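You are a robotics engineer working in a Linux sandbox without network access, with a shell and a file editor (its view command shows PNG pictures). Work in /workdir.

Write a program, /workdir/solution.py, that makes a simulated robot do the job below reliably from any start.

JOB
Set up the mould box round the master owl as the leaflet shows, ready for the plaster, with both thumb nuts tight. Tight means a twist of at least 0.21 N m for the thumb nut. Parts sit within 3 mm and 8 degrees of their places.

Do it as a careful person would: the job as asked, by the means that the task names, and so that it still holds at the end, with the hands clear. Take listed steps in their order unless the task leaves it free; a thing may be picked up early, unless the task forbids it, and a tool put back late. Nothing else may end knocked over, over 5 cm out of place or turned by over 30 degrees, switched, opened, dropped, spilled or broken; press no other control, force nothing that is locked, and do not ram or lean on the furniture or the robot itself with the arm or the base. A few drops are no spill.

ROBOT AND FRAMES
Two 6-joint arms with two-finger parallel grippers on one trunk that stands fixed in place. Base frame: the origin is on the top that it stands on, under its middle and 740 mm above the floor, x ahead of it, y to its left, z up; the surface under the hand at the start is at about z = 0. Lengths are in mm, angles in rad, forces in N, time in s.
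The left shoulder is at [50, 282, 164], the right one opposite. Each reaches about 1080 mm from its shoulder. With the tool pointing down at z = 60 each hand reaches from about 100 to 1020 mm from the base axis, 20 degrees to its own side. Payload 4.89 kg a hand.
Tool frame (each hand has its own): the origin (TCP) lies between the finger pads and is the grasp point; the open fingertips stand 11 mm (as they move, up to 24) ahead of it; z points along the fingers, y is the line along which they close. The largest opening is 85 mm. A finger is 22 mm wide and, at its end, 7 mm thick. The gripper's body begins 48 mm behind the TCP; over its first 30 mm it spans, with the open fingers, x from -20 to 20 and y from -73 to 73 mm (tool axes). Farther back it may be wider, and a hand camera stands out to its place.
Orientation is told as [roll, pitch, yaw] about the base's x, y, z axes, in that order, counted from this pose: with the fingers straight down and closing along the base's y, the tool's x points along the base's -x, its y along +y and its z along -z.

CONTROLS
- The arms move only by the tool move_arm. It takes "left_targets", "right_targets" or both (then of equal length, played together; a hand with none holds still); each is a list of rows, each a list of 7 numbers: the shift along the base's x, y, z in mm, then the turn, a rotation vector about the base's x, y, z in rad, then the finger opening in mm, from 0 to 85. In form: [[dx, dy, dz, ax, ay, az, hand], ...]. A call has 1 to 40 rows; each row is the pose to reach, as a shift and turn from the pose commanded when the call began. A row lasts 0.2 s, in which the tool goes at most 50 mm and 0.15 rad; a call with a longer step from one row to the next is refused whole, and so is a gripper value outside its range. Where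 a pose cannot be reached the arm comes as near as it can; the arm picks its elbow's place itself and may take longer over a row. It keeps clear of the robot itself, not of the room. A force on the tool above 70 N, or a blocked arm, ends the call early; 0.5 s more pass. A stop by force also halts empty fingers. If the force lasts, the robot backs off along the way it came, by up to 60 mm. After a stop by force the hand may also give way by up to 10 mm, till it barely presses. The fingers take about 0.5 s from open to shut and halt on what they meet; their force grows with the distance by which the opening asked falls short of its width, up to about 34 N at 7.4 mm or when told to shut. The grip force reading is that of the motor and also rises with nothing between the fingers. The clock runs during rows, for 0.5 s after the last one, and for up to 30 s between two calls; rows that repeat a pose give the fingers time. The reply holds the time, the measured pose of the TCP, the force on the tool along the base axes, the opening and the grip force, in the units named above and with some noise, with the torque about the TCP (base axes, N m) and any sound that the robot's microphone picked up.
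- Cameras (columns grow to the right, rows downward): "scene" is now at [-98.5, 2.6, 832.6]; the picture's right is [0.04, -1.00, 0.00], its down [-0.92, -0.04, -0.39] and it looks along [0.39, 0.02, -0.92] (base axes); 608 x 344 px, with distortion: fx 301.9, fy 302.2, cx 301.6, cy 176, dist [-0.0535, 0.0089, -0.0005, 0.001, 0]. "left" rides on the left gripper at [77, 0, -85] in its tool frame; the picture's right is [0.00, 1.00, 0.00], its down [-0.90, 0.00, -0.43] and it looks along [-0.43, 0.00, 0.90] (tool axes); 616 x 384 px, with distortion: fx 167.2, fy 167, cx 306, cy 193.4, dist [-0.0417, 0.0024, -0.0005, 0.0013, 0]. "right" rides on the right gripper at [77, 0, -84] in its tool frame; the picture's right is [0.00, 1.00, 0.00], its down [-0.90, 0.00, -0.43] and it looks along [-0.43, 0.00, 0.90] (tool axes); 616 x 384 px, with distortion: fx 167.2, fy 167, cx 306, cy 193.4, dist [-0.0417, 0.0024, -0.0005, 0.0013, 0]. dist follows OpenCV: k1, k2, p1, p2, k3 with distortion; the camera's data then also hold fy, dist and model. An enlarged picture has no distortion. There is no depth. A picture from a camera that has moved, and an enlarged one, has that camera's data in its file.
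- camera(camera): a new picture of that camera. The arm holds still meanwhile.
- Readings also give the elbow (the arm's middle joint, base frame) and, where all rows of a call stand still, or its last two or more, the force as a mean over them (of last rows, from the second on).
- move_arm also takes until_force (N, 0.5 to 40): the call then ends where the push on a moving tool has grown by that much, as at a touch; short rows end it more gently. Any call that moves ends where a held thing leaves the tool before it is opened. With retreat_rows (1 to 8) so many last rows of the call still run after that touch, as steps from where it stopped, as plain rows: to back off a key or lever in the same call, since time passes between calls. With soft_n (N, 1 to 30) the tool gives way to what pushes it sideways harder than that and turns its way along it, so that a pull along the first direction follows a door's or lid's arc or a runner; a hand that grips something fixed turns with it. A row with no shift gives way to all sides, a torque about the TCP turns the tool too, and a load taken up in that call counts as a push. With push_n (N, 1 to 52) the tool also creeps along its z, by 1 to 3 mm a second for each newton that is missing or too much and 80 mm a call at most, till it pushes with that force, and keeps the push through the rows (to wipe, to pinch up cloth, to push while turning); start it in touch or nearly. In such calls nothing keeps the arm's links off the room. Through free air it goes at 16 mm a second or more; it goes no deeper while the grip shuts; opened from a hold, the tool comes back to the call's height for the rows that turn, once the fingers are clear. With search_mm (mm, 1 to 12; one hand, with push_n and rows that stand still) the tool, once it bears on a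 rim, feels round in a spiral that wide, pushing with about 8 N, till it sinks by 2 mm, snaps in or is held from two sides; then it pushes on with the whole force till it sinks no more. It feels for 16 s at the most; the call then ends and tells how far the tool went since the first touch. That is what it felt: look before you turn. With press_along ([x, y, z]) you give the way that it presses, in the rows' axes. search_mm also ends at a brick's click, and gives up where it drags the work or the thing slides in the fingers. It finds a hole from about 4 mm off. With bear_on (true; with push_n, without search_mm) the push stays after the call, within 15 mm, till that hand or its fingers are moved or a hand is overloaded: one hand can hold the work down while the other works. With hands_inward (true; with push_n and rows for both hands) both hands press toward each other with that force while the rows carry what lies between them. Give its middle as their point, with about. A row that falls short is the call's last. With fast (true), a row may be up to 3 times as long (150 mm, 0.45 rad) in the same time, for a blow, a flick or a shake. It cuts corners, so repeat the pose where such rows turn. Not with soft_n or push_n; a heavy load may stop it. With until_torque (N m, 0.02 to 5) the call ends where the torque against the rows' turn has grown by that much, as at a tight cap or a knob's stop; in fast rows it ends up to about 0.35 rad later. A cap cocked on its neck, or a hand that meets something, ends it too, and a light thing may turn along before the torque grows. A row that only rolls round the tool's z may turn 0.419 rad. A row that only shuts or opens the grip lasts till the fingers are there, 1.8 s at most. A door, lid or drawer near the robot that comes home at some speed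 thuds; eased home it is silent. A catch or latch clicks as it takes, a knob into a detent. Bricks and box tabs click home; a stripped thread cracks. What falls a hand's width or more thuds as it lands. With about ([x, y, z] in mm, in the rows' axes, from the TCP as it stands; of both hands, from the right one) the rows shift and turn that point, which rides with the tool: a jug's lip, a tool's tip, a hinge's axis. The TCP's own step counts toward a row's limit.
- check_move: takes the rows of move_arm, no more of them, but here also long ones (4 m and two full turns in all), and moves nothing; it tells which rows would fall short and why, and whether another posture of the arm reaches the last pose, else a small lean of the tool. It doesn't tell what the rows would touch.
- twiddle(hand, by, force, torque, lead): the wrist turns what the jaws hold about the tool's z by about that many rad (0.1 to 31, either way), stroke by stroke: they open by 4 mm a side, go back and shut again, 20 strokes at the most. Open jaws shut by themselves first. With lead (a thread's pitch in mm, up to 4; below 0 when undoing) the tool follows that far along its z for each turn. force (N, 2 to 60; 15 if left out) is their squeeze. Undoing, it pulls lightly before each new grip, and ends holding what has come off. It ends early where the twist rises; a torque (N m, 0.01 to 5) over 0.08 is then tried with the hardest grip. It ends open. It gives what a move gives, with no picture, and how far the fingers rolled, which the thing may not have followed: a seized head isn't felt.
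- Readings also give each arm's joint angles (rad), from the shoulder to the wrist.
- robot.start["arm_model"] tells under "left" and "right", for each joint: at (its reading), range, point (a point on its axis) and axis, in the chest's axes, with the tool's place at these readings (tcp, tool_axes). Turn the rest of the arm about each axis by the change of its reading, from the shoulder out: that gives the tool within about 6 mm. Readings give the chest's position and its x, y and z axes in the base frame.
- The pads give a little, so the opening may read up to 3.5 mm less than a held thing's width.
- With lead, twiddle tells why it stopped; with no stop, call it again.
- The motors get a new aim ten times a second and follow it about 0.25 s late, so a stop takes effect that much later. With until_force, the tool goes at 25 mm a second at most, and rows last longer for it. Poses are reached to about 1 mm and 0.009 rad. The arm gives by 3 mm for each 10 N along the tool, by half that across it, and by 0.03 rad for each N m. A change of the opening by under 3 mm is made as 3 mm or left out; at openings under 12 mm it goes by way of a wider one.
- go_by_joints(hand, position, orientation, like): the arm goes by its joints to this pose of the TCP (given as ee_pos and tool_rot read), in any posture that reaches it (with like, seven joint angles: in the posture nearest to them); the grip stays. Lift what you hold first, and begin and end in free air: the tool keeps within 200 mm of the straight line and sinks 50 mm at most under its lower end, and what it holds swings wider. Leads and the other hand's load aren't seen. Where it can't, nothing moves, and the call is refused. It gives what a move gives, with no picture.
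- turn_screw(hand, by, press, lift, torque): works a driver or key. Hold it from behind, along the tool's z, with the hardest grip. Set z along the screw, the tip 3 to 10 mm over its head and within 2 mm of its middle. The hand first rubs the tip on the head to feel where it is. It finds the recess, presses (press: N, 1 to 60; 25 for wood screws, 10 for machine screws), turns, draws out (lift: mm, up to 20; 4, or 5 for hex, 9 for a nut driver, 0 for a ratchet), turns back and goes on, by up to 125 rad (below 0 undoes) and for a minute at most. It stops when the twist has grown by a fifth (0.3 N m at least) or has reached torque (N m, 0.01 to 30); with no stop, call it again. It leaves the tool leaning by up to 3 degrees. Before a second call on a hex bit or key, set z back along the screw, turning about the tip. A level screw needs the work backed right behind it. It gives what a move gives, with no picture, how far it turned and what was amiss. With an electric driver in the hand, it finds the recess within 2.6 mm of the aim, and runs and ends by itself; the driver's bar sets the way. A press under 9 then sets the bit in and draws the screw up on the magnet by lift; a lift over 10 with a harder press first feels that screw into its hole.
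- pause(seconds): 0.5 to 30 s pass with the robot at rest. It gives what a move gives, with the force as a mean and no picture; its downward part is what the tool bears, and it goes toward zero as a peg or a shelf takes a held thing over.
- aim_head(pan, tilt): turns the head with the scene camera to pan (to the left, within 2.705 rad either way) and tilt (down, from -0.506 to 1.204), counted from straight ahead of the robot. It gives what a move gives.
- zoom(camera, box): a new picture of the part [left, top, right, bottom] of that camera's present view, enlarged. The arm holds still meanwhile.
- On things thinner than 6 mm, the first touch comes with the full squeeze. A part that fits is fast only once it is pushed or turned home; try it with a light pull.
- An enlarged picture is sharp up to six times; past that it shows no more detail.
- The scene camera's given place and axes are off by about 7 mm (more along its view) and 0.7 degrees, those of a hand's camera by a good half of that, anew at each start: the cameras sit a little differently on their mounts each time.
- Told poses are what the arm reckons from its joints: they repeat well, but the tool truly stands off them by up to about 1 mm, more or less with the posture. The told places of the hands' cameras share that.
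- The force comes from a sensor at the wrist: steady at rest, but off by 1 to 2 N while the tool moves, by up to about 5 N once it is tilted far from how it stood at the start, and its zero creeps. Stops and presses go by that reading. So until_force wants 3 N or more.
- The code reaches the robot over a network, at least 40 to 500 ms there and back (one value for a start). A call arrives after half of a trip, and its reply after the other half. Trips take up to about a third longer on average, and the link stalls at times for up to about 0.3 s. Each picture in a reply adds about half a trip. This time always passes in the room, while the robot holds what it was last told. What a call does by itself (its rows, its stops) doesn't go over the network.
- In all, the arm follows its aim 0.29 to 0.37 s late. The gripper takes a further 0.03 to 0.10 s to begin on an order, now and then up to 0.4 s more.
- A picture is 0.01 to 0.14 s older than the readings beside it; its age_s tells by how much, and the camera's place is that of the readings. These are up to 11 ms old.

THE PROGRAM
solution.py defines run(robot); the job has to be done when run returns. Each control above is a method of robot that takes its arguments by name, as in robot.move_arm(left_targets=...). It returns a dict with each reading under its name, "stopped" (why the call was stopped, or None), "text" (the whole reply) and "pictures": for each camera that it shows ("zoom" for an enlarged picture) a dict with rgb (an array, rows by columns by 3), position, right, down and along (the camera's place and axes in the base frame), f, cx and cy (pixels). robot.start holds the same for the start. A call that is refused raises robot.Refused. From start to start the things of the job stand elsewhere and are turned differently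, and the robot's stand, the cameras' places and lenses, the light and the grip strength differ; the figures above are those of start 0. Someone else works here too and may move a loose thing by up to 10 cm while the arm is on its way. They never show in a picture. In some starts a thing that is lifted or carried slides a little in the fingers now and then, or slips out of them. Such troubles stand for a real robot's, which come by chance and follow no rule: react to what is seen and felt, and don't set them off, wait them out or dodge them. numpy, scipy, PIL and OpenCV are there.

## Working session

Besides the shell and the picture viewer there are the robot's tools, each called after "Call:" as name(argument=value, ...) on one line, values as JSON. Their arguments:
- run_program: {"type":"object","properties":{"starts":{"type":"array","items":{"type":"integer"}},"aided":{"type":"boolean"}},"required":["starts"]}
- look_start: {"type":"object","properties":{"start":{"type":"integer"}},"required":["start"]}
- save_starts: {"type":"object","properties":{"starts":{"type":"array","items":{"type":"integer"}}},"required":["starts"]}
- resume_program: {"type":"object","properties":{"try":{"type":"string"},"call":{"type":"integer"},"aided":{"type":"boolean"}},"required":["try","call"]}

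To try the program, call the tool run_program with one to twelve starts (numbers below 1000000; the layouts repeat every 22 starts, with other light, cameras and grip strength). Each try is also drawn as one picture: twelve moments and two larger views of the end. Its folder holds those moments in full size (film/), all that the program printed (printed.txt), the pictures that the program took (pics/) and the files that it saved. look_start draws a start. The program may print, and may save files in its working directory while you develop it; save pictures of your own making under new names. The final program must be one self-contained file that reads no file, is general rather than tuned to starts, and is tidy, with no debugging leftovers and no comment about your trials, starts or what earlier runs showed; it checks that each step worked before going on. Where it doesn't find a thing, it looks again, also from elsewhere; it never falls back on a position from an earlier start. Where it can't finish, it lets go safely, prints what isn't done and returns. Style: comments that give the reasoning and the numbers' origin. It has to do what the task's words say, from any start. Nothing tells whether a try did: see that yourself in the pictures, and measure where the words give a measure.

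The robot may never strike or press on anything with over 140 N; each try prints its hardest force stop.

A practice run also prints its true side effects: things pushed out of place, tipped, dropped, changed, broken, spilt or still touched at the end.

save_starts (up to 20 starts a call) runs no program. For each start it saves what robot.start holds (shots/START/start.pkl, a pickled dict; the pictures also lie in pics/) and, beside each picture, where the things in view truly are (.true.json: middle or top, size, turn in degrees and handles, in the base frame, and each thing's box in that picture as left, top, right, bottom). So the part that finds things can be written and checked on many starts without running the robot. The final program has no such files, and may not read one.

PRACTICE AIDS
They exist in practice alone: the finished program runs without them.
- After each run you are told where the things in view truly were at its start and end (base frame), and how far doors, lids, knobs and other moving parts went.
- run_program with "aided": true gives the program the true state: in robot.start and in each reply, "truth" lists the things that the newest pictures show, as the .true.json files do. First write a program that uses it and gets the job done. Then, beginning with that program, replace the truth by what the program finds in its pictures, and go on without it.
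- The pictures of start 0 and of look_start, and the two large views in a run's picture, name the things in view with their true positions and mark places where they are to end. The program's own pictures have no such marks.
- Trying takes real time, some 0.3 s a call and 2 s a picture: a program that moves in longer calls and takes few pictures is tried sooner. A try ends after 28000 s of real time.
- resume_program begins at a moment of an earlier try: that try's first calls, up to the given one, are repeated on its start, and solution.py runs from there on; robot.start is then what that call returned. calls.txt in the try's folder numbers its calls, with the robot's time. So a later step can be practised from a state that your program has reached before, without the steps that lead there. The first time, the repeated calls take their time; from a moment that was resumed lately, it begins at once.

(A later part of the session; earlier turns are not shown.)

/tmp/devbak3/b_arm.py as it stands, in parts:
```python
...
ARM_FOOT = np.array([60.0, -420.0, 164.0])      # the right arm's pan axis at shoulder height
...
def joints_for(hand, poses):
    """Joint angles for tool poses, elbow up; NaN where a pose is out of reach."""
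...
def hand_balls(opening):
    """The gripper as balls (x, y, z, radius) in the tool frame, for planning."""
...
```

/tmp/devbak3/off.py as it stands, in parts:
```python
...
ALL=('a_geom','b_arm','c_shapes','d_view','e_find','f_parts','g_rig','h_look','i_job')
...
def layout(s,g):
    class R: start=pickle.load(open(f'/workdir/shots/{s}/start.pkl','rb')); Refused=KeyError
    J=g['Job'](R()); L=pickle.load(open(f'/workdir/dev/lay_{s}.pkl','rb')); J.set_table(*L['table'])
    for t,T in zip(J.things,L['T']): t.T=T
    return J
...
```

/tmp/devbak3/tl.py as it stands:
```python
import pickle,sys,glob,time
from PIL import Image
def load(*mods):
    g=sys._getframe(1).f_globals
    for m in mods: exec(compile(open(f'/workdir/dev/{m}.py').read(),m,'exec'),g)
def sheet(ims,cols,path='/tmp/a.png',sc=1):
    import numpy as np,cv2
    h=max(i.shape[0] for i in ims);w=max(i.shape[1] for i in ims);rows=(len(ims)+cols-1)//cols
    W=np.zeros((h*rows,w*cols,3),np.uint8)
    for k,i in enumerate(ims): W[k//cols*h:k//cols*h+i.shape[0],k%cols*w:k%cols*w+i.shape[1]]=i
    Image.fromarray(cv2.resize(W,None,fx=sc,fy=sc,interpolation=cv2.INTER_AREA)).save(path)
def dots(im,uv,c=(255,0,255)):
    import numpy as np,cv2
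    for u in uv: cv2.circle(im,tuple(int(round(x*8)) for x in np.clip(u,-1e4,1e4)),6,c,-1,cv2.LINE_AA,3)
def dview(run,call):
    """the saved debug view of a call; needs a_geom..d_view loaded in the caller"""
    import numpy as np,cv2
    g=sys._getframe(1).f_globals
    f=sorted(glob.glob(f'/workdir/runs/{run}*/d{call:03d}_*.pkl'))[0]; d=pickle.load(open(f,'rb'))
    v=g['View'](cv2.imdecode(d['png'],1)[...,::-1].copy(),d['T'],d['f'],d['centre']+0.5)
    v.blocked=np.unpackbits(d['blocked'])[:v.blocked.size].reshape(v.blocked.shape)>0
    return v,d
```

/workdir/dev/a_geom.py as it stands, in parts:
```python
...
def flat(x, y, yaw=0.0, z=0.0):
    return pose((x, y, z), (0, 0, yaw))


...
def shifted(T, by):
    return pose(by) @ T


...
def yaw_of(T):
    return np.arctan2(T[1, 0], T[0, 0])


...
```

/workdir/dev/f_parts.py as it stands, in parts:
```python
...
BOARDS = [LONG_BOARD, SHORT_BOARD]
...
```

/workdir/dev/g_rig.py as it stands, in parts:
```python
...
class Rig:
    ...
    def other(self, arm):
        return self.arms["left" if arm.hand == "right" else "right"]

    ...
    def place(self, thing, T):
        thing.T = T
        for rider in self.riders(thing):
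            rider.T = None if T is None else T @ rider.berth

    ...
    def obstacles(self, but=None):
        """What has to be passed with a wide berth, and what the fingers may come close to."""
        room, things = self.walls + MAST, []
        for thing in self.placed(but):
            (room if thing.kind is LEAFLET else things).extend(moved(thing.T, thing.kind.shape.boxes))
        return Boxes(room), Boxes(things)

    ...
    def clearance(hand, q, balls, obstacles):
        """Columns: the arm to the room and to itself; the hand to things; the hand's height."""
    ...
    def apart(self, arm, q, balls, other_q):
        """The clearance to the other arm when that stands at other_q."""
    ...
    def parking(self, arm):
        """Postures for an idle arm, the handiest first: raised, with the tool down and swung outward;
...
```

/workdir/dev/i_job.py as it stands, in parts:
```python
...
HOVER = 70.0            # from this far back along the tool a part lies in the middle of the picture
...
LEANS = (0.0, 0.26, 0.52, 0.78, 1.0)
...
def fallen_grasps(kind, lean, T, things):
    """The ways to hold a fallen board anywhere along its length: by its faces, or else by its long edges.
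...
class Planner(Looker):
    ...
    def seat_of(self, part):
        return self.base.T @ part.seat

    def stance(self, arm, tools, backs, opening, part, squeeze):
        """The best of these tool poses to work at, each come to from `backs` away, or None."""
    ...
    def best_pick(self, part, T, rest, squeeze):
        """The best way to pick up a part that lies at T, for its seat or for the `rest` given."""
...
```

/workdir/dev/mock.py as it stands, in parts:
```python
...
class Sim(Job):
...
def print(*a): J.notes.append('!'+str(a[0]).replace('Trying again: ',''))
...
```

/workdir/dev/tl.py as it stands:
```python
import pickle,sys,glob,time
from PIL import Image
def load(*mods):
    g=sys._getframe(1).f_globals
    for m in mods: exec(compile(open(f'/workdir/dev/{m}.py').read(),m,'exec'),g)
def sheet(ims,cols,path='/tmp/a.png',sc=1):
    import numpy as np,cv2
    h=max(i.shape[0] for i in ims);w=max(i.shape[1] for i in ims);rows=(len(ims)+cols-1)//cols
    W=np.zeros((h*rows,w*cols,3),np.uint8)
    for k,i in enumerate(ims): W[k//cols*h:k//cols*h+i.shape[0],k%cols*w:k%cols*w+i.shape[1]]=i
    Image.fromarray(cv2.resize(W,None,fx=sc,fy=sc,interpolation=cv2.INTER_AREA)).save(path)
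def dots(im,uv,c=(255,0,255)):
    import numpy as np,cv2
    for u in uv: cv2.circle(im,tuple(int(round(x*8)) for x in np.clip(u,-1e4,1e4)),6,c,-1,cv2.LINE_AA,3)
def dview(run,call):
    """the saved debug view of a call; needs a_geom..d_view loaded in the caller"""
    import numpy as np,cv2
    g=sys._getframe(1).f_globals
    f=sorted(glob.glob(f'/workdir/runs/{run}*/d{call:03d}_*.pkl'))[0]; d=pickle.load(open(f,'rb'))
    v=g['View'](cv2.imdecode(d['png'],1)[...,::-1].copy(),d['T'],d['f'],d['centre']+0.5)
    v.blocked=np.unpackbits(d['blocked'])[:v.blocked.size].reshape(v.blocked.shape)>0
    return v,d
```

View /tmp/a.png

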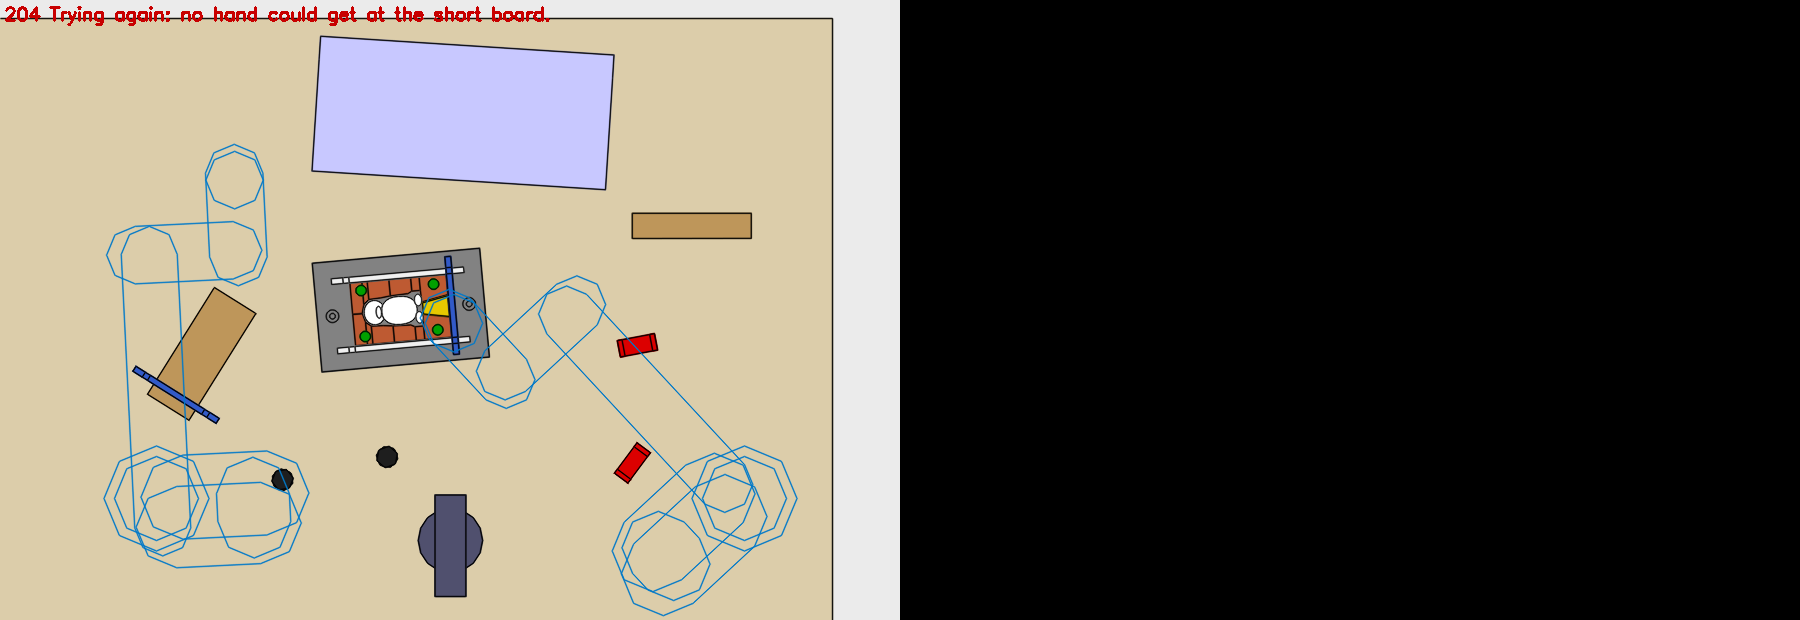

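```bash
cd /workdir/dev; cat b_arm.py; sed -n '/^class Rig/,/def line(/p' g_rig.py
```

```text
# ----------------------------------------------------------------------------
# The arms' kinematics and bodies.
# The link lengths are read off robot.start["arm_model"]; the left arm is the
# mirror image of the right one. Joints: pan, shoulder, elbow, three at the wrist.
# ----------------------------------------------------------------------------

SIDE = {"left": -1.0, "right": 1.0}
ARM_FOOT = np.array([60.0, -420.0, 164.0])      # the right arm's pan axis at shoulder height
UPPER_ARM, FOREARM, WRIST, WRIST_TO_TCP = 425.0, 392.0, 100.0, 242.0
OFFSET = 134.0                                  # the tool's plane lies this far beside the pan axis
# The told joint ranges, each less 0.05 to 0.1 rad. The elbow and the fifth joint
# also stay away from stretched, where rows of tool poses would be ambiguous.
JOINT_LOW = np.array([-2.88, -1.55, 0.30, -1.05, 0.45, -2.98])
JOINT_HIGH = np.array([2.88, 1.85, 2.81, 4.65, 2.69, 2.98])


def links(hand, q):
    """Axes and joint places for rows of joint angles, as of the right arm."""
    pan, lift, elbow, w1, w2, w3 = np.atleast_2d(q).T[:, :, None]
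    ahead = np.hstack([np.cos(pan), np.sin(pan), 0 * pan])
    side = np.hstack([-np.sin(pan), np.cos(pan), 0 * pan])
    upper = np.sin(lift) * ahead + np.cos(lift) * UP
    fore = np.sin(lift + elbow) * ahead + np.cos(lift + elbow) * UP
    axis = np.cos(lift + elbow - w1) * ahead - np.sin(lift + elbow - w1) * UP
    z = np.sin(w2) * np.cross(side, axis) + np.cos(w2) * side
    x = -np.cos(w3) * axis - np.sin(w3) * np.cross(z, axis)
    knee = ARM_FOOT + UPPER_ARM * upper
    wrist = knee + FOREARM * fore
    centre = wrist + OFFSET * side + WRIST * axis
    flip = np.array([1, SIDE[hand], 1])
    parts = dict(side=side, upper=upper, fore=fore, axis=axis, x=x, z=z, knee=knee,
                 wrist=wrist, centre=centre, foot=ARM_FOOT + 0 * knee)
    return {name: value * flip for name, value in parts.items()}


def tool_poses(hand, q):
    k = links(hand, q)
    T = np.tile(np.eye(4), (len(k["z"]), 1, 1))
    T[:, :3, 0], T[:, :3, 1], T[:, :3, 2] = k["x"], np.cross(k["z"], k["x"]), k["z"]
    T[:, :3, 3] = k["centre"] + WRIST_TO_TCP * k["z"]
    return T


def joints_for(hand, poses):
    """Joint angles for tool poses, elbow up; NaN where a pose is out of reach."""
    T = np.asarray(poses).reshape(-1, 4, 4)
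    flip = np.array([1, SIDE[hand], 1])
    x, z = T[:, :3, 0] * flip, T[:, :3, 2] * flip
    centre = T[:, :3, 3] * flip - WRIST_TO_TCP * z - ARM_FOOT
    with np.errstate(invalid="ignore"):
        pan = (np.arctan2(centre[:, 1], centre[:, 0])
               - np.arcsin(OFFSET / np.hypot(centre[:, 0], centre[:, 1])))
        ahead = np.stack([np.cos(pan), np.sin(pan), 0 * pan], 1)
        side = np.cross(UP, ahead)
        axis = unit(np.cross(z, side))
        wrist = centre - WRIST * axis
        out, high = (wrist * ahead).sum(1), wrist[:, 2]
        elbow = np.arccos((out ** 2 + high ** 2 - UPPER_ARM ** 2 - FOREARM ** 2)
                          / (2 * UPPER_ARM * FOREARM))
        lift = np.arctan2(out, high) - np.arctan2(FOREARM * np.sin(elbow),
                                                  UPPER_ARM + FOREARM * np.cos(elbow))
        w1 = lift + elbow - np.arctan2(-axis[:, 2], (axis * ahead).sum(1))
        w2 = np.arccos((z * side).sum(1))
        w3 = np.arctan2((np.cross(x, axis) * z).sum(1), -(axis * x).sum(1))
        q = np.stack([pan, lift, elbow, w1, w2, w3], 1)
        q[~((q >= JOINT_LOW) & (q <= JOINT_HIGH)).all(1)] = np.nan
    return q


def capsules(hand, q):
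    """The arm's links as (name, one end, other end, radius), sized like a UR5e's."""
    k = links(hand, q)
    side, foot, knee, wrist, centre, z = (k[n] for n in ("side", "foot", "knee", "wrist", "centre", "z"))
    return [
        ("foot", foot - 160 * UP, foot - 130 * UP, 75),
        ("column", foot - 100 * UP, foot + 20 * UP, 60),
        ("shoulder", foot + 38 * side, foot + 158 * side, 60),
        ("upper", foot + 138 * side, foot + 138 * side + 400 * k["upper"], 52),
        ("elbow", knee + 27 * side, knee + 147 * side, 58),
        ("fore", knee + 7 * side, wrist + 7 * side, 40),
        ("wrist1", wrist - 13 * side, wrist + 127 * side, 41),
        ("wrist2", centre - 110 * k["axis"], centre + 10 * k["axis"], 41),
        ("wrist3", centre - 20 * z, centre + 112 * z, 41),
    ]


def stout(links_):
    """The links as the room meets them: the forearm is as thick as its elbow housing and overshoots
    both its joints by 22 mm; the others get 6 mm for their caps."""
    return [(name, a - 22 * unit(b - a), b + 22 * unit(b - a), 58) if name == "fore" else (name, a, b, radius + 6)
            for name, a, b, radius in links_]


def tip_reach(opening):
    """How far the fingertips stand ahead of the TCP. They swing on 57 mm links; this
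    gives the told 11 mm when open and 24 mm when shut, and agrees with touching the table."""
    return np.sqrt(57.15 ** 2 - (opening / 2 - 5.1) ** 2) - 32.3


def hand_boxes(opening):
    """The gripper without its camera, in the tool frame, from the told sizes and from pictures of it."""
    half, tip = opening / 2, tip_reach(opening)
    boxes = [box((-15, 15), (-38, 38), (-105, -48)),
             box((-38, 38), (-38, 38), (-135, -103)),
             box((-55, -30), (-18, 18), (-122, -82))]
    for s in (-1, 1):
        boxes += [box((-11, 11), (s * half, s * (half + 7.5)), (tip - 38, tip)),
                  box((-7, 7), (s * half, s * (half + 14.5)), (tip - 42, tip - 6)),
                  box((-17, 17), (s * (half + 2), s * (half + 34)), (tip - 66, tip - 42)),
                  box((-19, 19), (s * max(half - 14, 5), s * (62 + opening / 7.7)), (tip - 104, tip - 62))]
    return boxes


def hand_balls(opening):
    """The gripper as balls (x, y, z, radius) in the tool frame, for planning."""
    half, tip = opening / 2, tip_reach(opening)
    balls = [(0, 0, -66, 20), (0, 0, -90, 26), (0, 0, -122, 40), (-41, 0, -102, 25), (82, 0, -100, 21),
             (52, 0, -114, 12)]
    knuckle = np.array([half + 27.5, tip - 52])
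    driver = np.array([61 + opening / 21, -67 - opening / 3.9])
    for s in (-1, 1):
        balls += [(x, s * (half + 3.75), tip - z, 4.2) for x in (-7.2, 0, 7.2) for z in (4, 11, 19, 28)]
        balls += [(0, s * (half + 8), tip - z, 7.5) for z in (13, 23, 33)]
        balls += [(x, s * (half + 11), tip - 46, 9) for x in (-10, 10)]
        balls += [(0, s * 27, -92, 19), (0, s * (half / 2 + 10), tip / 2 - 65, 19)]
        for share in (0, 0.33, 0.67, 1):
            y, z = knuckle + share * (driver - knuckle)
            balls += [(x, s * y, z, 9) for x in (-7, 7)]
    return np.array(balls)


def link_balls(links_):
    """Capsules as rows of balls, at most a radius apart."""
    return np.stack([np.c_[a + share * (b - a), np.full(len(a), radius)] for _, a, b, radius in links_
                     for share in np.linspace(0, 1, int(np.linalg.norm(b[0] - a[0]) / radius) + 2)], 1)


def carried(tools, balls):
    """Balls that ride with the tool, one row of them for each tool pose."""
    points = balls[:, :3] @ tools[:, :3, :3].transpose(0, 2, 1) + tools[:, None, :3, 3]
    return np.concatenate([points, np.broadcast_to(balls[:, 3:], (*points.shape[:2], 1))], 2)


def link_gap(balls, links_):
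    """For each row of balls, its least distance to these capsules."""
    least = np.inf
    for _, a, b, radius in links_:
        offset, axis = balls[..., :3] - a[:, None], (b - a)[:, None]
        share = np.clip((offset * axis).sum(2) / (axis * axis).sum(2), 0, 1)
        gaps = np.linalg.norm(offset - share[..., None] * axis, axis=2) - radius - balls[..., 3]
        least = np.minimum(least, gaps.min(1))
    return least


# The scene camera's mast, from pictures of it: a round foot, a plate and a leaning pole.
MAST = [box((-46, 46), (-46, 46), (0, 45), True), box((-80, 65), (-22, 22), (45, 115))] + moved(
    pose((-9, 0, 110), (0, -0.172, 0)), [box((-20, 20), (-20, 20), z, True) for z in ((0, 330), (330, 780))])
BALL = unit(np.array([v for v in itertools.product((-1.0, 0.0, 1.0), repeat=3) if any(v)])) * 1.1


def robot_pieces(joints, openings, eye, slack):
    """Convex pieces that cover the robot as seen from `eye`. They are grown by 0.8 mm and by
    `slack` times their distance, for the camera's error. Links round the eye itself are left out."""
    def grow(point):
        return 0.8 + slack * np.linalg.norm(point - eye)

    boxes, pieces = MAST[:-1], []           # the pole's top is above or behind every camera's view
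    for hand, q in joints.items():
        boxes += moved(tool_poses(hand, q)[0], hand_boxes(openings[hand]))
        for _, a, b, radius in capsules(hand, q):
            if min(np.linalg.norm(a - eye), np.linalg.norm(b - eye)) > 130:
                pieces.append(np.vstack([end + BALL * (radius + grow(end)) for end in (a, b)]))
    return pieces + [corners(frame, half + grow(frame[:3, 3]), round_) for frame, half, round_ in boxes]
class Rig:
    """The robot, together with what is known of the room."""

    def __init__(self, robot):
        self.robot = robot
        self.arms = {hand: Arm(hand, robot.start) for hand in SIDE}
        self.scene_lens, self.scene_error = robot.start["pictures"]["scene"], np.eye(4)
        self.things, self.walls = [], []
        self.mishaps = []       # (arm, tool pose) at which something went wrong
        self.random = np.random.default_rng(0)

    def other(self, arm):
        return self.arms["left" if arm.hand == "right" else "right"]

    def call(self, control, **arguments):
        try:
            reply = getattr(self.robot, control)(**arguments)
        except self.robot.Refused as refusal:
            raise Trouble(f"{control} was refused: {refusal}") from None
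        for arm in self.arms.values():
            if arm.hand + "_ee_pos" in reply:
                arm.read(reply)
            if arm.held:
                arm.held.T = arm.tool @ arm.grip
                if arm.width < arm.gripped - PAD_GIVE:
                    part, arm.held = arm.held, None
                    self.lose(part)
                    raise Trouble(f"the {part.kind.name} slipped out of the hand")
        return reply

    # What is known of the things.

    def riders(self, host):
        return [thing for thing in self.things if thing.host is host]

    def place(self, thing, T):
        thing.T = T
        for rider in self.riders(thing):
            rider.T = None if T is None else T @ rider.berth

    def lose(self, thing):
        thing.last_place, thing.host = thing.T[:3, 3] * (1, 1, 0), None
        self.place(thing, None)

    def placed(self, but=None):
        """The things whose place is known and that are in no hand."""
        held = [arm.held for arm in self.arms.values()]
        return [thing for thing in self.things if thing.T is not None and thing is not but and thing not in held]

    # Pictures.

    def block_robot(self, view, slack):
        joints, openings = ({hand: getattr(arm, name) for hand, arm in self.arms.items()} for name in ("q", "width"))
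        view.blocked = view.outline(robot_pieces(joints, openings, view.eye, slack)) | (view.rgb.max(2) == 0)
        return view

    def zoom(self, camera, lens, T, points, tiles=1):
        """Enlarged pictures that together show these points from the camera pose T."""
        c = apply(inv(T), points)
        ideal = np.clip(c[:, :2] / np.maximum(c[:, 2:], 10), -2.2, 2.2)
        square = (ideal ** 2).sum(1, keepdims=True)
        pixels = ideal * (1 + lens["dist"][0] * square + lens["dist"][1] * square ** 2) * lens["f"]
        size, least = np.array(lens["rgb"].shape[1::-1]), np.array([64, 40])
        pixels = np.clip(pixels + (lens["cx"], lens["cy"]), 0, size)
        span = np.maximum(np.ptp(pixels, axis=0), least)
        low = np.clip((pixels.min(0) + pixels.max(0) - span) / 2, 0, size - span)
        boxes = [np.r_[np.floor(low + span * tile / tiles), np.ceil(low + span * np.add(tile, 1) / tiles)]
                 for tile in itertools.product(range(tiles), repeat=2)]
        return [self.call("zoom", camera=camera, box=np.minimum(b, np.r_[size, size]).astype(int).tolist())
                ["pictures"]["zoom"] for b in boxes]

    def hand_view(self, arm, points):
        """An enlarged picture of those of the points that the gripper does not hide."""
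        camera = arm.tool @ arm.camera @ arm.mount
        whole = self.block_robot(View(arm.lens["rgb"], camera, arm.lens["f"], (arm.lens["cx"], arm.lens["cy"])), 0.004)
        shown = whole.at(~whole.blocked, points)
        picture, = self.zoom(arm.hand, arm.lens, camera, points[shown] if shown.any() else points)
        view = View(picture["rgb"], camera_pose(picture) @ arm.mount, picture["f"], (picture["cx"], picture["cy"]))
        return self.block_robot(view, 0.004)

    def scene_view(self, points):
        """Three by three enlarged pictures, put together: about one pixel to the millimetre.
        They all look the same way and differ only in scale and centre."""
        tiles = self.zoom("scene", self.scene_lens, camera_pose(self.scene_lens), points, tiles=3)
        f = np.median([tile["f"] for tile in tiles])
        lows = [-np.array([tile["cx"], tile["cy"]]) * f / tile["f"] for tile in tiles]
        highs = [low + np.array(tile["rgb"].shape[1::-1]) * f / tile["f"] for low, tile in zip(lows, tiles)]
        corner = np.min(lows, 0)
        width, height = (np.max(highs, 0) - corner).astype(int)
        rgb = np.zeros((height, width, 3), np.uint8)
        for low, tile in zip(lows, tiles):
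            cv2.warpAffine(tile["rgb"], np.c_[np.eye(2) * f / tile["f"], low - corner], (width, height), rgb,
                           cv2.INTER_LINEAR, cv2.BORDER_TRANSPARENT)
        return self.block_robot(View(rgb, self.scene_error @ camera_pose(tiles[0]), f, -corner), 0.014)

    # Clearances: how many mm are left beyond the margin, for each row of joint angles.

    def obstacles(self, but=None):
        """What has to be passed with a wide berth, and what the fingers may come close to."""
        room, things = self.walls + MAST, []
        for thing in self.placed(but):
            (room if thing.kind is LEAFLET else things).extend(moved(thing.T, thing.kind.shape.boxes))
        return Boxes(room), Boxes(things)

    @staticmethod
    def clearance(hand, q, balls, obstacles):
        """Columns: the arm to the room and to itself; the hand to things; the hand's height."""
        room, things = obstacles
        parts = capsules(hand, q)
        tools = tool_poses(hand, q)
        links_, held, guard = link_balls(stout(parts[2:])), carried(tools, balls), carried(tools, GUARD)
        own = np.minimum.reduce([link_gap(np.hstack([guard, link_balls(parts[7:])]), guarded(parts[:4])),
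                                 Boxes(MAST).gap(link_balls(parts[3:6])) - MAST_MARGIN,
                                 Boxes(MAST[:1]).gap(guard) - MAST_FOOT_MARGIN])
        wide = np.minimum.reduce([room.gap(links_), things.gap(links_), room.gap(held), link_gap(held, parts[:6]),
                                  (links_[..., 2] - links_[..., 3]).min(1)])
        return np.c_[np.minimum(own, wide - ROOM_MARGIN), things.gap(held),
                     (held[..., 2] - held[..., 3]).min(1)]

    def apart(self, arm, q, balls, other_q):
        """The clearance to the other arm when that stands at other_q."""
        other = self.other(arm)
        mine, its = whole_arm(arm.hand, q), whole_arm(other.hand, other_q)
        my_hand = carried(tool_poses(arm.hand, q), balls)
        its_hand = carried(tool_poses(other.hand, other_q), other.balls())
        # Of two links' margins, the smaller one counts.
        return np.minimum.reduce([link_gap(link_balls(guarded(mine[2:], LINK_MARGIN)), guarded(its)),
                                  link_gap(my_hand, its) - ROOM_MARGIN, link_gap(its_hand, mine) - ROOM_MARGIN])

    # Ways from one posture to another.

    def route(self, arm, goal, opening, wary):
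        """Joint angles to pass through: straight, else over the top, else by a random search.
        The margins to the room and the robot are widened by `wary`."""
        obstacles, balls, other_q = self.obstacles(), arm.balls(opening), self.other(arm).q
        ends = np.array([arm.q, goal])

        def spare(q):
            return (np.c_[self.clearance(arm.hand, q, balls, obstacles), self.apart(arm, q, balls, other_q)]
                    - (wary, TRAVEL_MARGIN, TRAVEL_HEIGHT, wary))

        # An end may lie within the margins; the way then has to leave them steadily or straight up.
        at_ends = np.minimum(spare(ends), 0) - 0.5
        if at_ends[1, [0, 3]].min() + wary < -ROOM_MARGIN:
            raise Trouble("there is no room for the arm at its goal")

        def free(a, b, steadily=0.1):
            q = np.linspace(a, b, int(np.abs((b - a) * LEVERS).max() / 12) + 2)
            gone = np.abs((q[:, None] - ends) * LEVERS).max(2)
            allowed = np.minimum((at_ends + steadily * gone[..., None]).min(1), 0)
            return all((spare(q[i::4]) >= allowed[i::4]).all() for i in (2, 0, 1, 3) if i < len(q))

        if free(*ends):
            return list(ends)
        tools = tool_poses(arm.hand, ends)
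        for height in (160, 220, 300, 400):
            over = joints_for(arm.hand, [shifted(T, UP * max(height - T[2, 3], 0)) for T in tools])
            way = [ends[0], *over, ends[1]]
            if not np.isnan(over).any() and all(map(free, way, way[1:], (0, 0.1, 0))):
                return way
        return self.random_route(ends, free)

    def random_route(self, ends, free):
        """Grows a tree of free steps from each end until they meet (RRT-Connect), then cuts it short."""
        trees = [[[end]] for end in ends]       # each branch is held as its whole way from the root

        def grow(tree, aim):
            way = min(tree, key=lambda way: np.linalg.norm((aim - way[-1]) * LEVERS))
            step = way[-1] + (aim - way[-1]) * min(1, 150 / max(np.linalg.norm((aim - way[-1]) * LEVERS), 1e-9))
            if free(way[-1], step):
                tree.append(way + [step])
                return tree[-1]
            return None

        for i in range(600):
            aim = self.random.normal(ends[self.random.integers(2)], (0.5, 0.4, 0.4, 0.4, 0.15, 0.8))
            mine = grow(trees[i % 2], np.clip(aim, JOINT_LOW, JOINT_HIGH))
            while mine and (theirs := grow(trees[1 - i % 2], mine[-1])):
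                if np.allclose(theirs[-1], mine[-1]):
                    rest = (mine + theirs[::-1])[::-1 if i % 2 else 1]
                    way = rest[:1]
                    while len(rest) > 1:
                        rest = rest[next((j for j in range(len(rest) - 1, 1, -1) if free(rest[0], rest[j])), 1):]
                        way.append(rest[0])
                    return way
        raise Trouble("no free way was found")

    # Moves.

    @staticmethod
    def rows(arm, start, poses):
        targets = [[*(T[:3, 3] - start[:3, 3]), *turn_of(T @ inv(start)), arm.opening] for T in poses]
        return {arm.hand + "_targets": np.round(targets, 5).tolist()}

    def follow(self, arm, poses, opening=None, **options):
        """Takes the tool through poses that are at most a row apart; returns the last reply.
        The rows count from the measured pose, which takes up the arm's own small error."""
        arm.opening = arm.opening if opening is None else opening
        start = arm.tool
        while poses:
            stretch, poses = poses[:ROWS], poses[ROWS:]
            reply = self.call("move_arm", **self.rows(arm, start, stretch), **options)
            if reply["stopped"]:
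                break
            start = stretch[-1]
        return reply

    def line(self, arm, goal, step=40.0, **options):
```

```bash
cd /workdir/dev; cat > /tmp/r.py <<'E'
from off import *
load(*ALL)
for s in range(12):
    J=layout(s,globals()); J.place(J.rack,J.rack.T)
    print(s,J.rack.T[:2,3],np.degrees(yaw_of(J.rack.T)).round(),[int(np.linalg.norm(np.abs(p.T[:2,3])-np.abs(ARM_FOOT[:2]))) for p in J.parts if p.kind in BOARDS])
E
PYTHONPATH=.:$PYTHONPATH python /tmp/r.py; sed -n 60,140p mock.py | cut -c1-220; cat mtop.py | cut -c1-200
```

```text
0 [275.96 351.75] -115.0 [295, 249, 203, 158]
1 [307.12 334.36] -74.0 [320, 280, 243, 208]
2 [275.95 212.93] -74.0 [339, 311, 288, 270]
3 [301.36 322.01] -70.0 [314, 277, 243, 214]
4 [249.57 268.78] -65.0 [280, 253, 233, 220]
5 [418.2  300.61] -68.0 [432, 395, 360, 328]
6 [326.27 219.31] -77.0 [381, 348, 319, 294]
7 [388.76 273.13] -80.0 [419, 379, 341, 305]
8 [364.56 222.93] -91.0 [422, 382, 343, 306]
9 [409.25 253.02] -95.0 [452, 408, 365, 323]
10 [347.2  236.63] -107.0 [407, 362, 318, 275]
11 [386.8 298.6] -91.0 [414, 370, 326, 284]
                P=T@arm.grip; part=arm.held; floor=(self.seat_of(part)[2,3]+part.kind.drop-P[2,3]) if distance(P,self.seat_of(part))<20 else -apply(P,part.kind.shape.cloud)[:,2].min()
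                if floor>0: T=shifted(T,floor*UP); stopped='touch'
            arm.tool,arm.q=T,q
            if stopped: break
        arm.tool=shifted(arm.tool,self.rng.normal(0,.25,3)); q=joints_for(hand,arm.tool)[0]; arm.q=arm.q if np.isnan(q).any() else q
        arm.width=max(row[6],self.between if row[6]==0 else 0)
        if arm.held:
            part=arm.held; part.T=self.truth[part]=arm.tool@arm.grip; arm.width=arm.gripped
            if part is self.slip and 'until_force' not in k and self.rng.random()<.7:
                self.slip=arm.held=None; arm.width=0; kind=part.kind
                rest=resting(kind.shape,Y) if kind in BOARDS else kind.rests[1 if kind is STUD else self.rng.integers(len(kind.rests))*(self.rng.random()<.4)]
                self.scatter(part,part.middle,0,40,rest,6); self.lose(part); self.notes.append('slip '+kind.name+' %d %d %.1f'%(*self.truth[part][:2,3],tilt_of(rest)))
                raise Trouble('slipped')
        return dict(stopped=stopped,text='')
    between=0
    def close_on(self,arm,part,grasp,tool):
        self.someone(part)
        self.between=grasp.width if distance(self.truth[part],part.T)<5 else 0
        return super().close_on(arm,part,grasp,tool)
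    def put_aside(self,arm):
        part=arm.held; self.notes.append('aside'); super().put_aside(arm); self.truth[part]=part.T
    def let_go(self,arm):
        part=arm.held; super().let_go(arm)
        if not self.holder() and apply(part.T,part.kind.shape.cloud)[:,2].min()<3: self.truth[part]=settled(part.T)
    def plan_for_twin(self,part):
        before={t:t.T for t in self.parts}; r=super().plan_for_twin(part)
        for t in self.parts:
            if t is not part and t.T is not before[t]: self.truth[t],self.truth[part]=self.truth[part],self.truth[t]; self.notes.append('twin')
        return r
    def blank(self,T,f,centre,size,slack):
        v=View.__new__(View); v.T,v.f,v.centre,v.size=T,f,np.array(centre),np.array(size); v.rgb=np.ones((size[1],size[0],3),np.uint8); return self.block_robot(v,slack)
    def hand_view(self,arm,points):
        v=self.blank(arm.tool@arm.camera,167,(306,193),(616,384),.004); p=np.clip(v.project(points),0,(615,383)).astype(int); lo,hi=p.min(0),p.max(0)
        m=np.ones_like(v.blocked); m[lo[1]:hi[1],lo[0]:hi[0]]=False; v.blocked|=m; return v
    def scene_view(self,points): return self.blank(camera_pose(self.scene_lens),302,(302,176),(608,344),.014)
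    def survey(self,view):
        free=self.bare_table(view)
        for t in self.missing():
            if not t.host and (view.at(free,apply(self.truth[t],t.kind.shape.points[::5])).mean()>(.75 if t in self.parts else .3) or t.kind in (BASE,LEAFLET) or (t.kind in BOARDS and view.at(~view.blocked,apply(self.tru
        clear = ~grown(~free, min(10 * view.pixels_per_mm(view.on_level(view.size / 2, 0)), 25))
        self.unseen &= ~view.at(clear, self.cells.reshape(-1, 3)).reshape(self.unseen.shape)
    def first_look(self):
        self.scene_lens=json.load(open('/workdir/runs/044_start69/pics/002_scene.json')); self.forget_cover(); self.survey(self.scene_view(None))
    def calibrate(self,arm):
        try: super().calibrate(arm)
        except Done: pass
        return self.base.T,np.eye(4)
    def sight(self,arm,thing):
        if not self.late: self.someone(thing)
        if distance(self.truth[thing],thing.T)<25: thing.T=shifted(self.truth[thing],(*self.rng.normal(0,.3,2),0))
        else: self.lose(thing)
    def sight_base(self,arm): pass
    def shove_for(self,part):
        r=super().shove_for(part); self.notes.append('shove %s'%(r and round(np.linalg.norm(r[2])-10)))
        if r: self.truth[part]=shifted(self.truth[part],r[2]-10*unit(r[2]))
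        return r
    def sight_held(self,arm,by=None): arm.grip=pose((self.rng.normal(0,.3),0,self.rng.normal(0,.3)))@arm.grip
    def sits(self,arm,part): self.truth[part]=part.T; return True
    def find_fallen(self,*a): pass
class Done(Exception): pass
import json
Colours=lambda *a: None
def spot(kinds,most,view,*a,**k): return [(1,BASE,J.base.T)] if view.at(~view.blocked,apply(J.base.T,BASE.shape.points)).mean()>.5 else []
def fit(shape,T,*a): return T,1
def least_squares(*a,**k): raise Done
def print(*a): J.notes.append('!'+str(a[0]).replace('Trying again: ',''))
def squash(notes):
    return ' | '.join(n if c==1 else f'{n} x{c}' for n,c in ((n,len(list(g))) for n,g in itertools.groupby(notes)))
if __name__=='__main__':
  for seed in eval(sys.argv[1]):
    t0=time.time(); J=Sim(seed); J.run(); ok=all(p.done for p in J.parts)
    bad=[p for p in J.parts if not p.done][:1]; high=min(a.tool[2,3] for a in J.arms.values())
    _print(seed,'OK  ' if ok else 'FAIL','%ds %d calls'%(time.time()-t0,J.calls),'LOW'*bool(high<200),[(J.parts.index(p),J.truth[p][:3,3].round().tolist()) for p in bad],squash(J.notes[:-1])[:600],flush=True)
# top views of mock runs at their n-th trouble that is no slip
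import mock; from mock import *
def top(J):
    im=np.full((620,900,3),235,np.uint8); px=lambda p: np.c_[450-p[:,1]*.7,540-p[:,0]*.7]
    def poly(p,c,fill=True):
        h=cv2.convexHull((px(p)*8).astype(np.int32)); fill and cv2.fillConvexPoly(im,h,c,cv2.LINE_AA,3); cv2.polylines(im,[h],True,(0,0,0) if fill else c,1,cv2.LINE_AA,3)
    poly(J.table_corners(),(220,205,170))
    C=dict(clay=(190,90,50),white=(255,255,255),yellow=(230,200,0),green=(0,160,0),bright=(240,240,240),blue=(50,90,200),red=(220,0,0),black=(30,30,30),grey=(130,130,130),wood=(190,150,90))
    for t in J.things:
        T=J.truth[t] if t.T is None else t.T
        for p in t.kind.shape.pieces: poly(apply(T,p),C.get(t.kind.colour,(200,200,255)))
    for b in MAST[:2]: poly(corners(*b),(80,80,110))
    for a in J.arms.values():
        for _,p,q,r in capsules(a.hand,a.q): poly(np.vstack([p+BALL*r/1.1,q+BALL*r/1.1]),(0,120,200),False)
    return im
ims=[]
for seed in eval(sys.argv[1]):
    J=mock.J=Sim(seed)
    def pr(*a):
        if 'slipped' not in a[0] and 'closed to' not in a[0]: im=top(J); cv2.putText(im,f'{seed} {a[0]}',(4,20),0,.6,(200,0,0),2); ims.append(im); raise KeyboardInterrupt
    mock.print=pr
    try: J.run()
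    except KeyboardInterrupt: pass
sheet(ims,2)
```

```bash
cd /workdir/dev; sed -n '1,/^class Rig/p' g_rig.py; sed -n '/def line(/,$p' g_rig.py; cat > /tmp/r2.py <<'E'
import mock; from mock import *
J=mock.J=Sim(204)
for t in J.things: t.T=J.truth[t]
for p in J.parts[:11]: p.T=J.seat_of(p); p.host=J.base
part=J.parts[11]; kind=part.kind; T=part.T
print(T[:3,3])
ob=J.obstacles(part)
for arm in J.arms.values():
  for lean in LEANS:
    out=[]
    for g in fallen_grasps(kind,lean,T,ob[1]):
      for al in kind.alike:
        tool=T@al@g.tool; back=-HOVER*tool[:3,2]
        q=joints_for(arm.hand,[shifted(tool,back*s) for s in (0,.12,.3,.6,1)])
        if np.isnan(q).any(): continue
        balls=hand_balls(g.width+9)
        sp=J.clearance(arm.hand,q,balls,ob).min(0)
        ap=max(J.apart(arm,q,balls,pk).min() for pk in J.parking(J.other(arm)))
        out.append((round(min(sp[0],ap),1),sp.round(1).tolist(),round(ap,1),g.width,g.tool[:3,3].round().tolist()))
    print(arm.hand,lean,len(out),sorted(out)[::-1][:2])
E
PYTHONPATH=.:$PYTHONPATH python /tmp/r2.py
```

```text
# ----------------------------------------------------------------------------
# The robot: readings, pictures and moves that keep clear of all that is known.
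# ----------------------------------------------------------------------------

class Trouble(Exception):
    """A step did not work out; it may be tried again."""


# The robot stops by itself short of its own links, taking the hand as open whatever it holds.
# These balls and margins were fitted to what check_move allows.
GUARD = np.array([(0, 41, -6, 4), (0, -41, -6, 4), (0, 62, -66, 20), (0, -62, -66, 20),
                  (0, 0, -63, 35), (0, 0, -124, 52), (73, 0, -106, 14)], float)
LINK_MARGIN, LINK_MARGINS = 42.0, dict(foot=36.0, column=30.0, shoulder=15.0)
MAST_MARGIN, MAST_FOOT_MARGIN = 36.0, 20.0      # of the arm, and of the hand
ROOM_MARGIN = 12.0              # to walls, leaflet and mast, whose places are known to some 5 mm
TRAVEL_MARGIN = 20.0            # to things, on the way, where rows cut corners
TRAVEL_HEIGHT = 50.0            # over the owl, the tallest thing that may lie about unnoticed
TRAVEL_MARGINS = (3.0, TRAVEL_MARGIN, TRAVEL_HEIGHT)
PAD_GIVE = 4.5                  # the opening is told to read up to 3.5 mm under a held thing's width
ROWS = 22                       # to a call: they turn by less than half a turn, where rotation vectors jump
LEVERS = np.array([700, 700, 600, 350, 300, 100])       # mm that the hand moves for each rad of a joint


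def guarded(links_, less=0.0):
    return [(name, a, b, radius + LINK_MARGINS.get(name, LINK_MARGIN) - less) for name, a, b, radius in links_]


def whole_arm(hand, q):
    """The links' capsules and, as very short ones, the hand's guard."""
    balls = carried(tool_poses(hand, q), GUARD).transpose(1, 0, 2)
    return capsules(hand, q) + [("hand", ball[:, :3], ball[:, :3] + 1e-3, ball[0, 3]) for ball in balls]


class Arm:
    """opening is what the fingers were told, width what they read. A part that is `held` has the
    pose `grip` in the tool frame, and was `gripped` at that width."""

    def __init__(self, hand, start):
        self.hand = hand
        self.read(start)
        self.opening, self.held, self.grip, self.gripped = 85.0, None, None, 0.0
        self.lens = start["pictures"][hand]
        self.camera = inv(self.tool) @ camera_pose(self.lens)
        self.mount = np.eye(4)      # the camera's true pose, counted from the told one

    def read(self, reply):
        position, turn, joints, self.width = (
            reply[f"{self.hand}_{name}"] for name in ("ee_pos", "tool_rot", "joint angles", "grip_width"))
        self.tool = pose(position, Rotation.from_euler("xyz", turn).as_rotvec()) @ TOOL_DOWN
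        self.q = np.delete(joints, 2)       # the third of the seven readings is no joint

    @property
    def widest(self):
        """The opening at which the fingers hide least of the picture."""
        return self.opening if self.held else 85.0

    def balls(self, opening=None):
        """The hand with what it holds."""
        balls = hand_balls(self.opening if opening is None else opening)
        if self.held:
            balls = np.vstack([balls, carried(self.grip[None], self.held.kind.balls)[0]])
        return balls


class Rig:
    def line(self, arm, goal, step=40.0, **options):
        rows = int(max(distance(arm.tool, goal) / step, angle(arm.tool, goal) / 0.13)) + 1
        return self.follow(arm, [blend(arm.tool, goal, i / rows) for i in range(1, rows + 1)] + [goal], **options)

    def arrive(self, arm, goal, reply):
        if reply["stopped"] or distance(arm.tool, goal) > 6 or angle(arm.tool, goal) > 0.04:
            raise Trouble(f"the {arm.hand} arm did not get there: {reply['stopped']}")

    def move(self, arm, goal, **options):
        """A straight move through free air."""
        self.arrive(arm, goal, self.line(arm, goal, **options))

    def travel(self, arm, goal, opening=None, then=()):
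        """Goes round all obstacles to these joint angles. The robot has to agree to each stretch,
        and to the poses `then` after the last, since it strays from a way that it cannot follow."""
        for wary in (0, 20):
            way, poses = self.route(arm, goal, max(arm.width, opening or 0), wary), []
            for a, b in zip(way, way[1:]):
                fine = tool_poses(arm.hand, np.linspace(a, b, 11))
                rows = 10 * max(max(distance(A, B) / 45, angle(A, B) / 0.135) for A, B in zip(fine, fine[1:]))
                rows = int(max(rows, np.abs(b - a).max() / 0.2)) + 1
                # Each corner is repeated, so that the arm, which lags, does not cut it.
                poses += [*tool_poses(arm.hand, np.linspace(a, b, rows + 1)[1:]), fine[-1]]
            while self.allowed(arm, (poses + list(then))[:ROWS]):
                stretch, poses = poses[:ROWS], poses[ROWS:]
                self.arrive(arm, stretch[-1], self.follow(arm, stretch, opening))
                if not poses:
                    return
        raise Trouble(f"the {arm.hand} arm would come too near the robot itself")

    def allowed(self, arm, poses):
        return "would meet" not in self.call("check_move", **self.rows(arm, arm.tool, poses))["text"]

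    def set_fingers(self, arm, opening):
        return self.follow(arm, [arm.tool], opening)

    def withdraw(self):
        """Lifts each hand that is down among the things, by 50 mm or as far as the arm has room."""
        for arm in self.arms.values():
            way = [shifted(arm.tool, step * (UP if arm.held else -arm.tool[:3, 2])) for step in range(0, 51, 10)]
            q = joints_for(arm.hand, way)
            q = q[np.logical_and.accumulate(~np.isnan(q).any(1))]
            if arm.tool[2, 3] < BOX_TOP + 60 and len(q):
                room = self.clearance(arm.hand, q, arm.balls(), self.obstacles())[:, 0]
                steps = np.logical_and.accumulate(room >= min(room[0], 0) - 1).sum()
                self.line(arm, way[steps - 1], until_force=15)

    def parking(self, arm):
        """Postures for an idle arm, the handiest first: raised, with the tool down and swung outward;
        bolt upright, which clears the table round its foot; swung inward, over the other arm's way."""
        folded = [(pan, -0.1, 1.6, 1.5, PI / 2, 0) for pan in (-0.45, -0.2, -0.05, 0.1, -0.9, -1.4, 0.4, 0.8)]
        upright = [(pan, -0.15, 0.5, 0.35, PI / 2, 0) for pan in (0, -0.6, 0.6, -1.2, 1.2, -1.8, 1.8, -2.3, -2.8)]
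        upright += [(pan, 0, 0.45, 0.45, PI / 2, 0) for pan in (0.9, 1.3)]      # not leaning back into a near wall
        q = np.array(folded[:6] + upright + folded[6:])
        spare = self.clearance(arm.hand, q, arm.balls(), self.obstacles())
        return q[(spare > (8, TRAVEL_MARGIN, TRAVEL_HEIGHT)).all(1)]

    def park(self, arm, *clear_of):
        """Parks an arm clear of the other one, as that stands now and in the postures `clear_of`."""
        parks = self.parking(arm)
        for other_q in (self.other(arm).q, *clear_of):
            parks = parks[self.apart(arm, parks, arm.balls(), other_q) > 0] if len(parks) else parks
        for q in parks[:1]:
            self.reach(arm, q)

    def park_both(self):
        """An arm may have to wait for the other before it can take its handiest park."""
        for hand in (*SIDE, *SIDE):
            with contextlib.suppress(Trouble):
                self.park(self.arms[hand])

    def reach(self, arm, q):
        if np.abs(q - arm.q).max() > 0.03:
            self.travel(arm, q)

    def go(self, arm, q, park, opening=None, then=()):
        """Sends the other arm to `park` and this one to q; if this one is in the way, it yields first."""
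        other = self.other(arm)
        swing = np.linspace(other.q, park, 7)[1:]
        if np.abs(park - other.q).max() > 0.03 and self.apart(other, swing, other.balls(), arm.q).min() < 0:
            self.park(arm, *swing)
        self.reach(other, park)
        self.travel(arm, q, opening, then)
```

```bash
cd /workdir/dev; sed -i 's/^J=mock.J=Sim(204)/from builtins import print\nJ=mock.J=Sim(204)/' /tmp/r2.py; PYTHONPATH=.:$PYTHONPATH python /tmp/r2.py; grep -h "short board \[" ../runs/041_start44/log.txt ../runs/043_start66/log.txt | cut -c1-170
```

```text
[208.04 391.97   6.  ]
left 0.0 18 [(np.float64(-74.3), [-74.3, 34.3, 47.9], np.float64(351.7), np.float64(8.2), [60.0, 0.0, 67.0]), (np.float64(-74.3), [-74.3, 34.3, 47.9], np.float64(351.7), np.float64(8.2), [-60.0, 0.0, 67.0])]
left 0.26 12 [(np.float64(-20.4), [-20.4, 36.4, 45.9], np.float64(393.7), np.float64(8.2), [66.0, 0.0, 66.0]), (np.float64(-20.4), [-20.4, 36.4, 45.9], np.float64(393.7), np.float64(8.2), [-66.0, 0.0, 66.0])]
left 0.52 8 [(np.float64(-5.3), [-5.3, 28.6, 43.8], np.float64(454.7), np.float64(8.2), [52.0, 0.0, 64.0]), (np.float64(-5.3), [-5.3, 28.6, 43.8], np.float64(454.7), np.float64(8.2), [-52.0, 0.0, 64.0])]
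left 0.78 12 [(np.float64(-6.9), [-6.9, 38.9, 41.7], np.float64(430.1), np.float64(8.2), [77.0, 0.0, 60.0]), (np.float64(-6.9), [-6.9, 38.9, 41.7], np.float64(430.1), np.float64(8.2), [77.0, 0.0, 60.0])]
left 1.0 16 [(np.float64(-6.4), [-6.4, 37.4, 40.0], np.float64(380.5), np.float64(8.2), [81.0, 0.0, 55.0]), (np.float64(-6.4), [-6.4, 37.4, 40.0], np.float64(380.5), np.float64(8.2), [-81.0, 0.0, 55.0])]
right 0.0 28 [(np.float64(-6.2), [-6.2, 29.9, 47.9], np.float64(-1.7), np.float64(8.2), [20.0, 0.0, 67.0]), (np.float64(-6.2), [-6.2, 29.9, 47.9], np.float64(-1.7), np.float64(8.2), [20.0, 0.0, 67.0])]
right 0.26 32 [(np.float64(-5.8), [-5.8, 32.1, 45.9], np.float64(-0.9), np.float64(8.2), [54.0, 0.0, 66.0]), (np.float64(-5.8), [-5.8, 32.1, 45.9], np.float64(-0.9), np.float64(8.2), [54.0, 0.0, 66.0])]
right 0.52 16 [(np.float64(-16.8), [24.0, 38.4, 43.8], np.float64(-16.8), np.float64(8.2), [72.0, 0.0, 64.0]), (np.float64(-16.8), [24.0, 38.4, 43.8], np.float64(-16.8), np.float64(8.2), [72.0, 0.0, 64.0])]
right 0.78 16 [(np.float64(-6.0), [6.2, 38.9, 41.7], np.float64(-6.0), np.float64(8.2), [77.0, 0.0, 60.0]), (np.float64(-6.0), [6.2, 38.9, 41.7], np.float64(-6.0), np.float64(8.2), [77.0, 0.0, 60.0])]
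right 1.0 16 [(np.float64(-16.4), [-16.4, 24.7, 40.0], np.float64(-13.0), np.float64(8.2), [61.0, 0.0, 55.0]), (np.float64(-16.4), [-16.4, 24.7, 40.0], np.float64(-13.0), np.float64(8.2), [-61.0, 0.0, 55.0])]
[307 468s] plan 0.2s 10 short board [254. 362.   6.] ('right', 'lean', 0.0, 'open', 24, 'park', [-0.05, 1.6], 'seat', 'down', array([-0., -0., -1.]))
[312 474s] plan 0.2s 10 short board [253. 361.   6.] ('right', 'lean', 0.0, 'open', 24, 'park', [-0.05, 1.6], 'seat', 'down', array([ 0., -0., -1.]))
[331 506s] plan 4.9s 11 short board [212. 381.   6.] ('right', 'lean', 0.52, 'open', np.float64(24.2), 'park', [0.6, 0.5], 'ASIDE', 'down', array([-0., -0., -1.]))
[336 520s] plan 3.7s 11 short board [212. 382.   6.] ('right', 'lean', 0.52, 'open', np.float64(24.2), 'park', [0.6, 0.5], 'ASIDE', 'down', array([ 0., -0., -1.]))
[348 551s] plan 0.2s 11 short board [327. 428.   0.] ('right', 'lean', 0.0, 'open', 24, 'park', [0.6, 0.5], 'seat', 'down', array([-0., -0., -1.]))
[351 554s] plan 0.2s 11 short board [329. 427.  -0.] ('right', 'lean', 0.0, 'open', 24, 'park', [0.6, 0.5], 'seat', 'down', array([-0.,  0., -1.]))
[285 382s] plan 0.2s 10 short board [255. 361.   6.] ('right', 'lean', 0.0, 'open', 24, 'park', [-0.05, 1.6], 'seat', 'down', array([-0., -0., -1.]))
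[290 388s] plan 0.2s 10 short board [253. 361.   6.] ('right', 'lean', 0.0, 'open', 24, 'park', [-0.05, 1.6], 'seat', 'down', array([ 0., -0., -1.]))
[309 418s] plan 5.8s 11 short board [213. 381.   6.] ('right', 'lean', 0.52, 'open', np.float64(24.2), 'park', [0.6, 0.5], 'ASIDE', 'down', array([-0., -0., -1.]))
[314 432s] plan 4.4s 11 short board [213. 384.   4.] ('right', 'lean', 0.53, 'open', np.float64(24.2), 'park', [0.6, 0.5], 'ASIDE', 'down', array([ 0.01, -0.  , -1.  ]))
[323 454s] plan 1.2s 11 short board [199. 351.   2.] ('right', 'lean', 0.12, 'open', np.float64(24.2), 'park', [0.6, 0.5], 'ASIDE', 'down', array([-0.11,  0.01, -0.99]))
[326 470s] plan 1.1s 11 short board [198. 352.   2.] ('right', 'lean', 0.11, 'open', np.float64(24.2), 'park', [0.6, 0.5], 'ASIDE', 'down', array([-0.11,  0.  , -0.99]))
[339 498s] plan 0.2s 11 short board [339. 429.   0.] ('right', 'lean', 0.0, 'open', 24, 'park', [0.6, 0.5], 'seat', 'down', array([-0., -0., -1.]))
[342 500s] plan 0.2s 11 short board [342. 429.  -0.] ('right', 'lean', 0.0, 'open', 24, 'park', [0.6, 0.5], 'seat', 'down', array([ 0., -0., -1.]))
```

```bash
cd /workdir/dev; cat > /tmp/r3.py <<'E'
import mock; from mock import *
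from builtins import print
J=mock.J=Sim(204)
for t in J.things: t.T=J.truth[t]
for p in J.parts[:11]: p.T=J.seat_of(p); p.host=J.base
for p in J.parts[12:]: p.T=None
part=J.parts[11]; rng=np.random.default_rng(1); n=0;tot=0; R=[]
while n<22:
    T=flat(rng.uniform(240,425),rng.uniform(205,360),np.radians(rng.uniform(-118,-62))); J.place(J.rack,T); tot+=1
    d=np.linalg.norm(np.abs(part.T[:2,3])-np.abs(ARM_FOOT[:2]))
    if d>165: continue
    n+=1; t0=time.time()
    for sq in (0,5,9,11.5):
        if p:=J.best_pick(part,part.T,part.T,sq): break
    print(round(d),T[:2,3].round(),round(np.degrees(yaw_of(T))),sq if p else None,p and p.arm.hand,p and round(float(np.arccos(-p.stance.tool[2,2])),2),'%.0fs'%(time.time()-t0),flush=True)
print(n/tot)
E
PYTHONPATH=.:$PYTHONPATH timeout 570 python /tmp/r3.py | sort -n
```

```text
0.036065573770491806
127 [244. 352.] -110 0 right 0.52 4s
132 [249. 352.] -106 0 right 0.52 5s
139 [244. 352.] -82 0 right 0.0 1s
142 [254. 354.] -88 0 right 0.0 1s
144 [247. 324.] -105 0 right 0.0 1s
148 [265. 357.] -118 5 right 0.78 14s
148 [267. 356.] -103 0 right 0.0 1s
149 [247. 331.] -89 0 right 0.0 1s
151 [242. 304.] -105 0 right 0.0 1s
154 [245. 322.] -88 0 right 0.0 1s
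154 [271. 347.] -109 0 right 0.26 3s
155 [243. 304.] -100 0 right 0.0 2s
158 [267. 329.] -106 0 right 0.0 1s
158 [271. 356.] -86 0 right 0.0 1s
159 [257. 346.] -76 0 right 0.0 1s
159 [273. 338.] -111 0 right 0.0 1s
160 [245. 291.] -110 0 right 0.0 1s
160 [260. 319.] -99 0 right 0.0 2s
160 [270. 340.] -94 0 right 0.0 1s
162 [263. 356.] -72 0 right 0.0 1s
163 [273. 332.] -101 0 right 0.0 1s
164 [270. 319.] -118 0 right 0.0 1s
```

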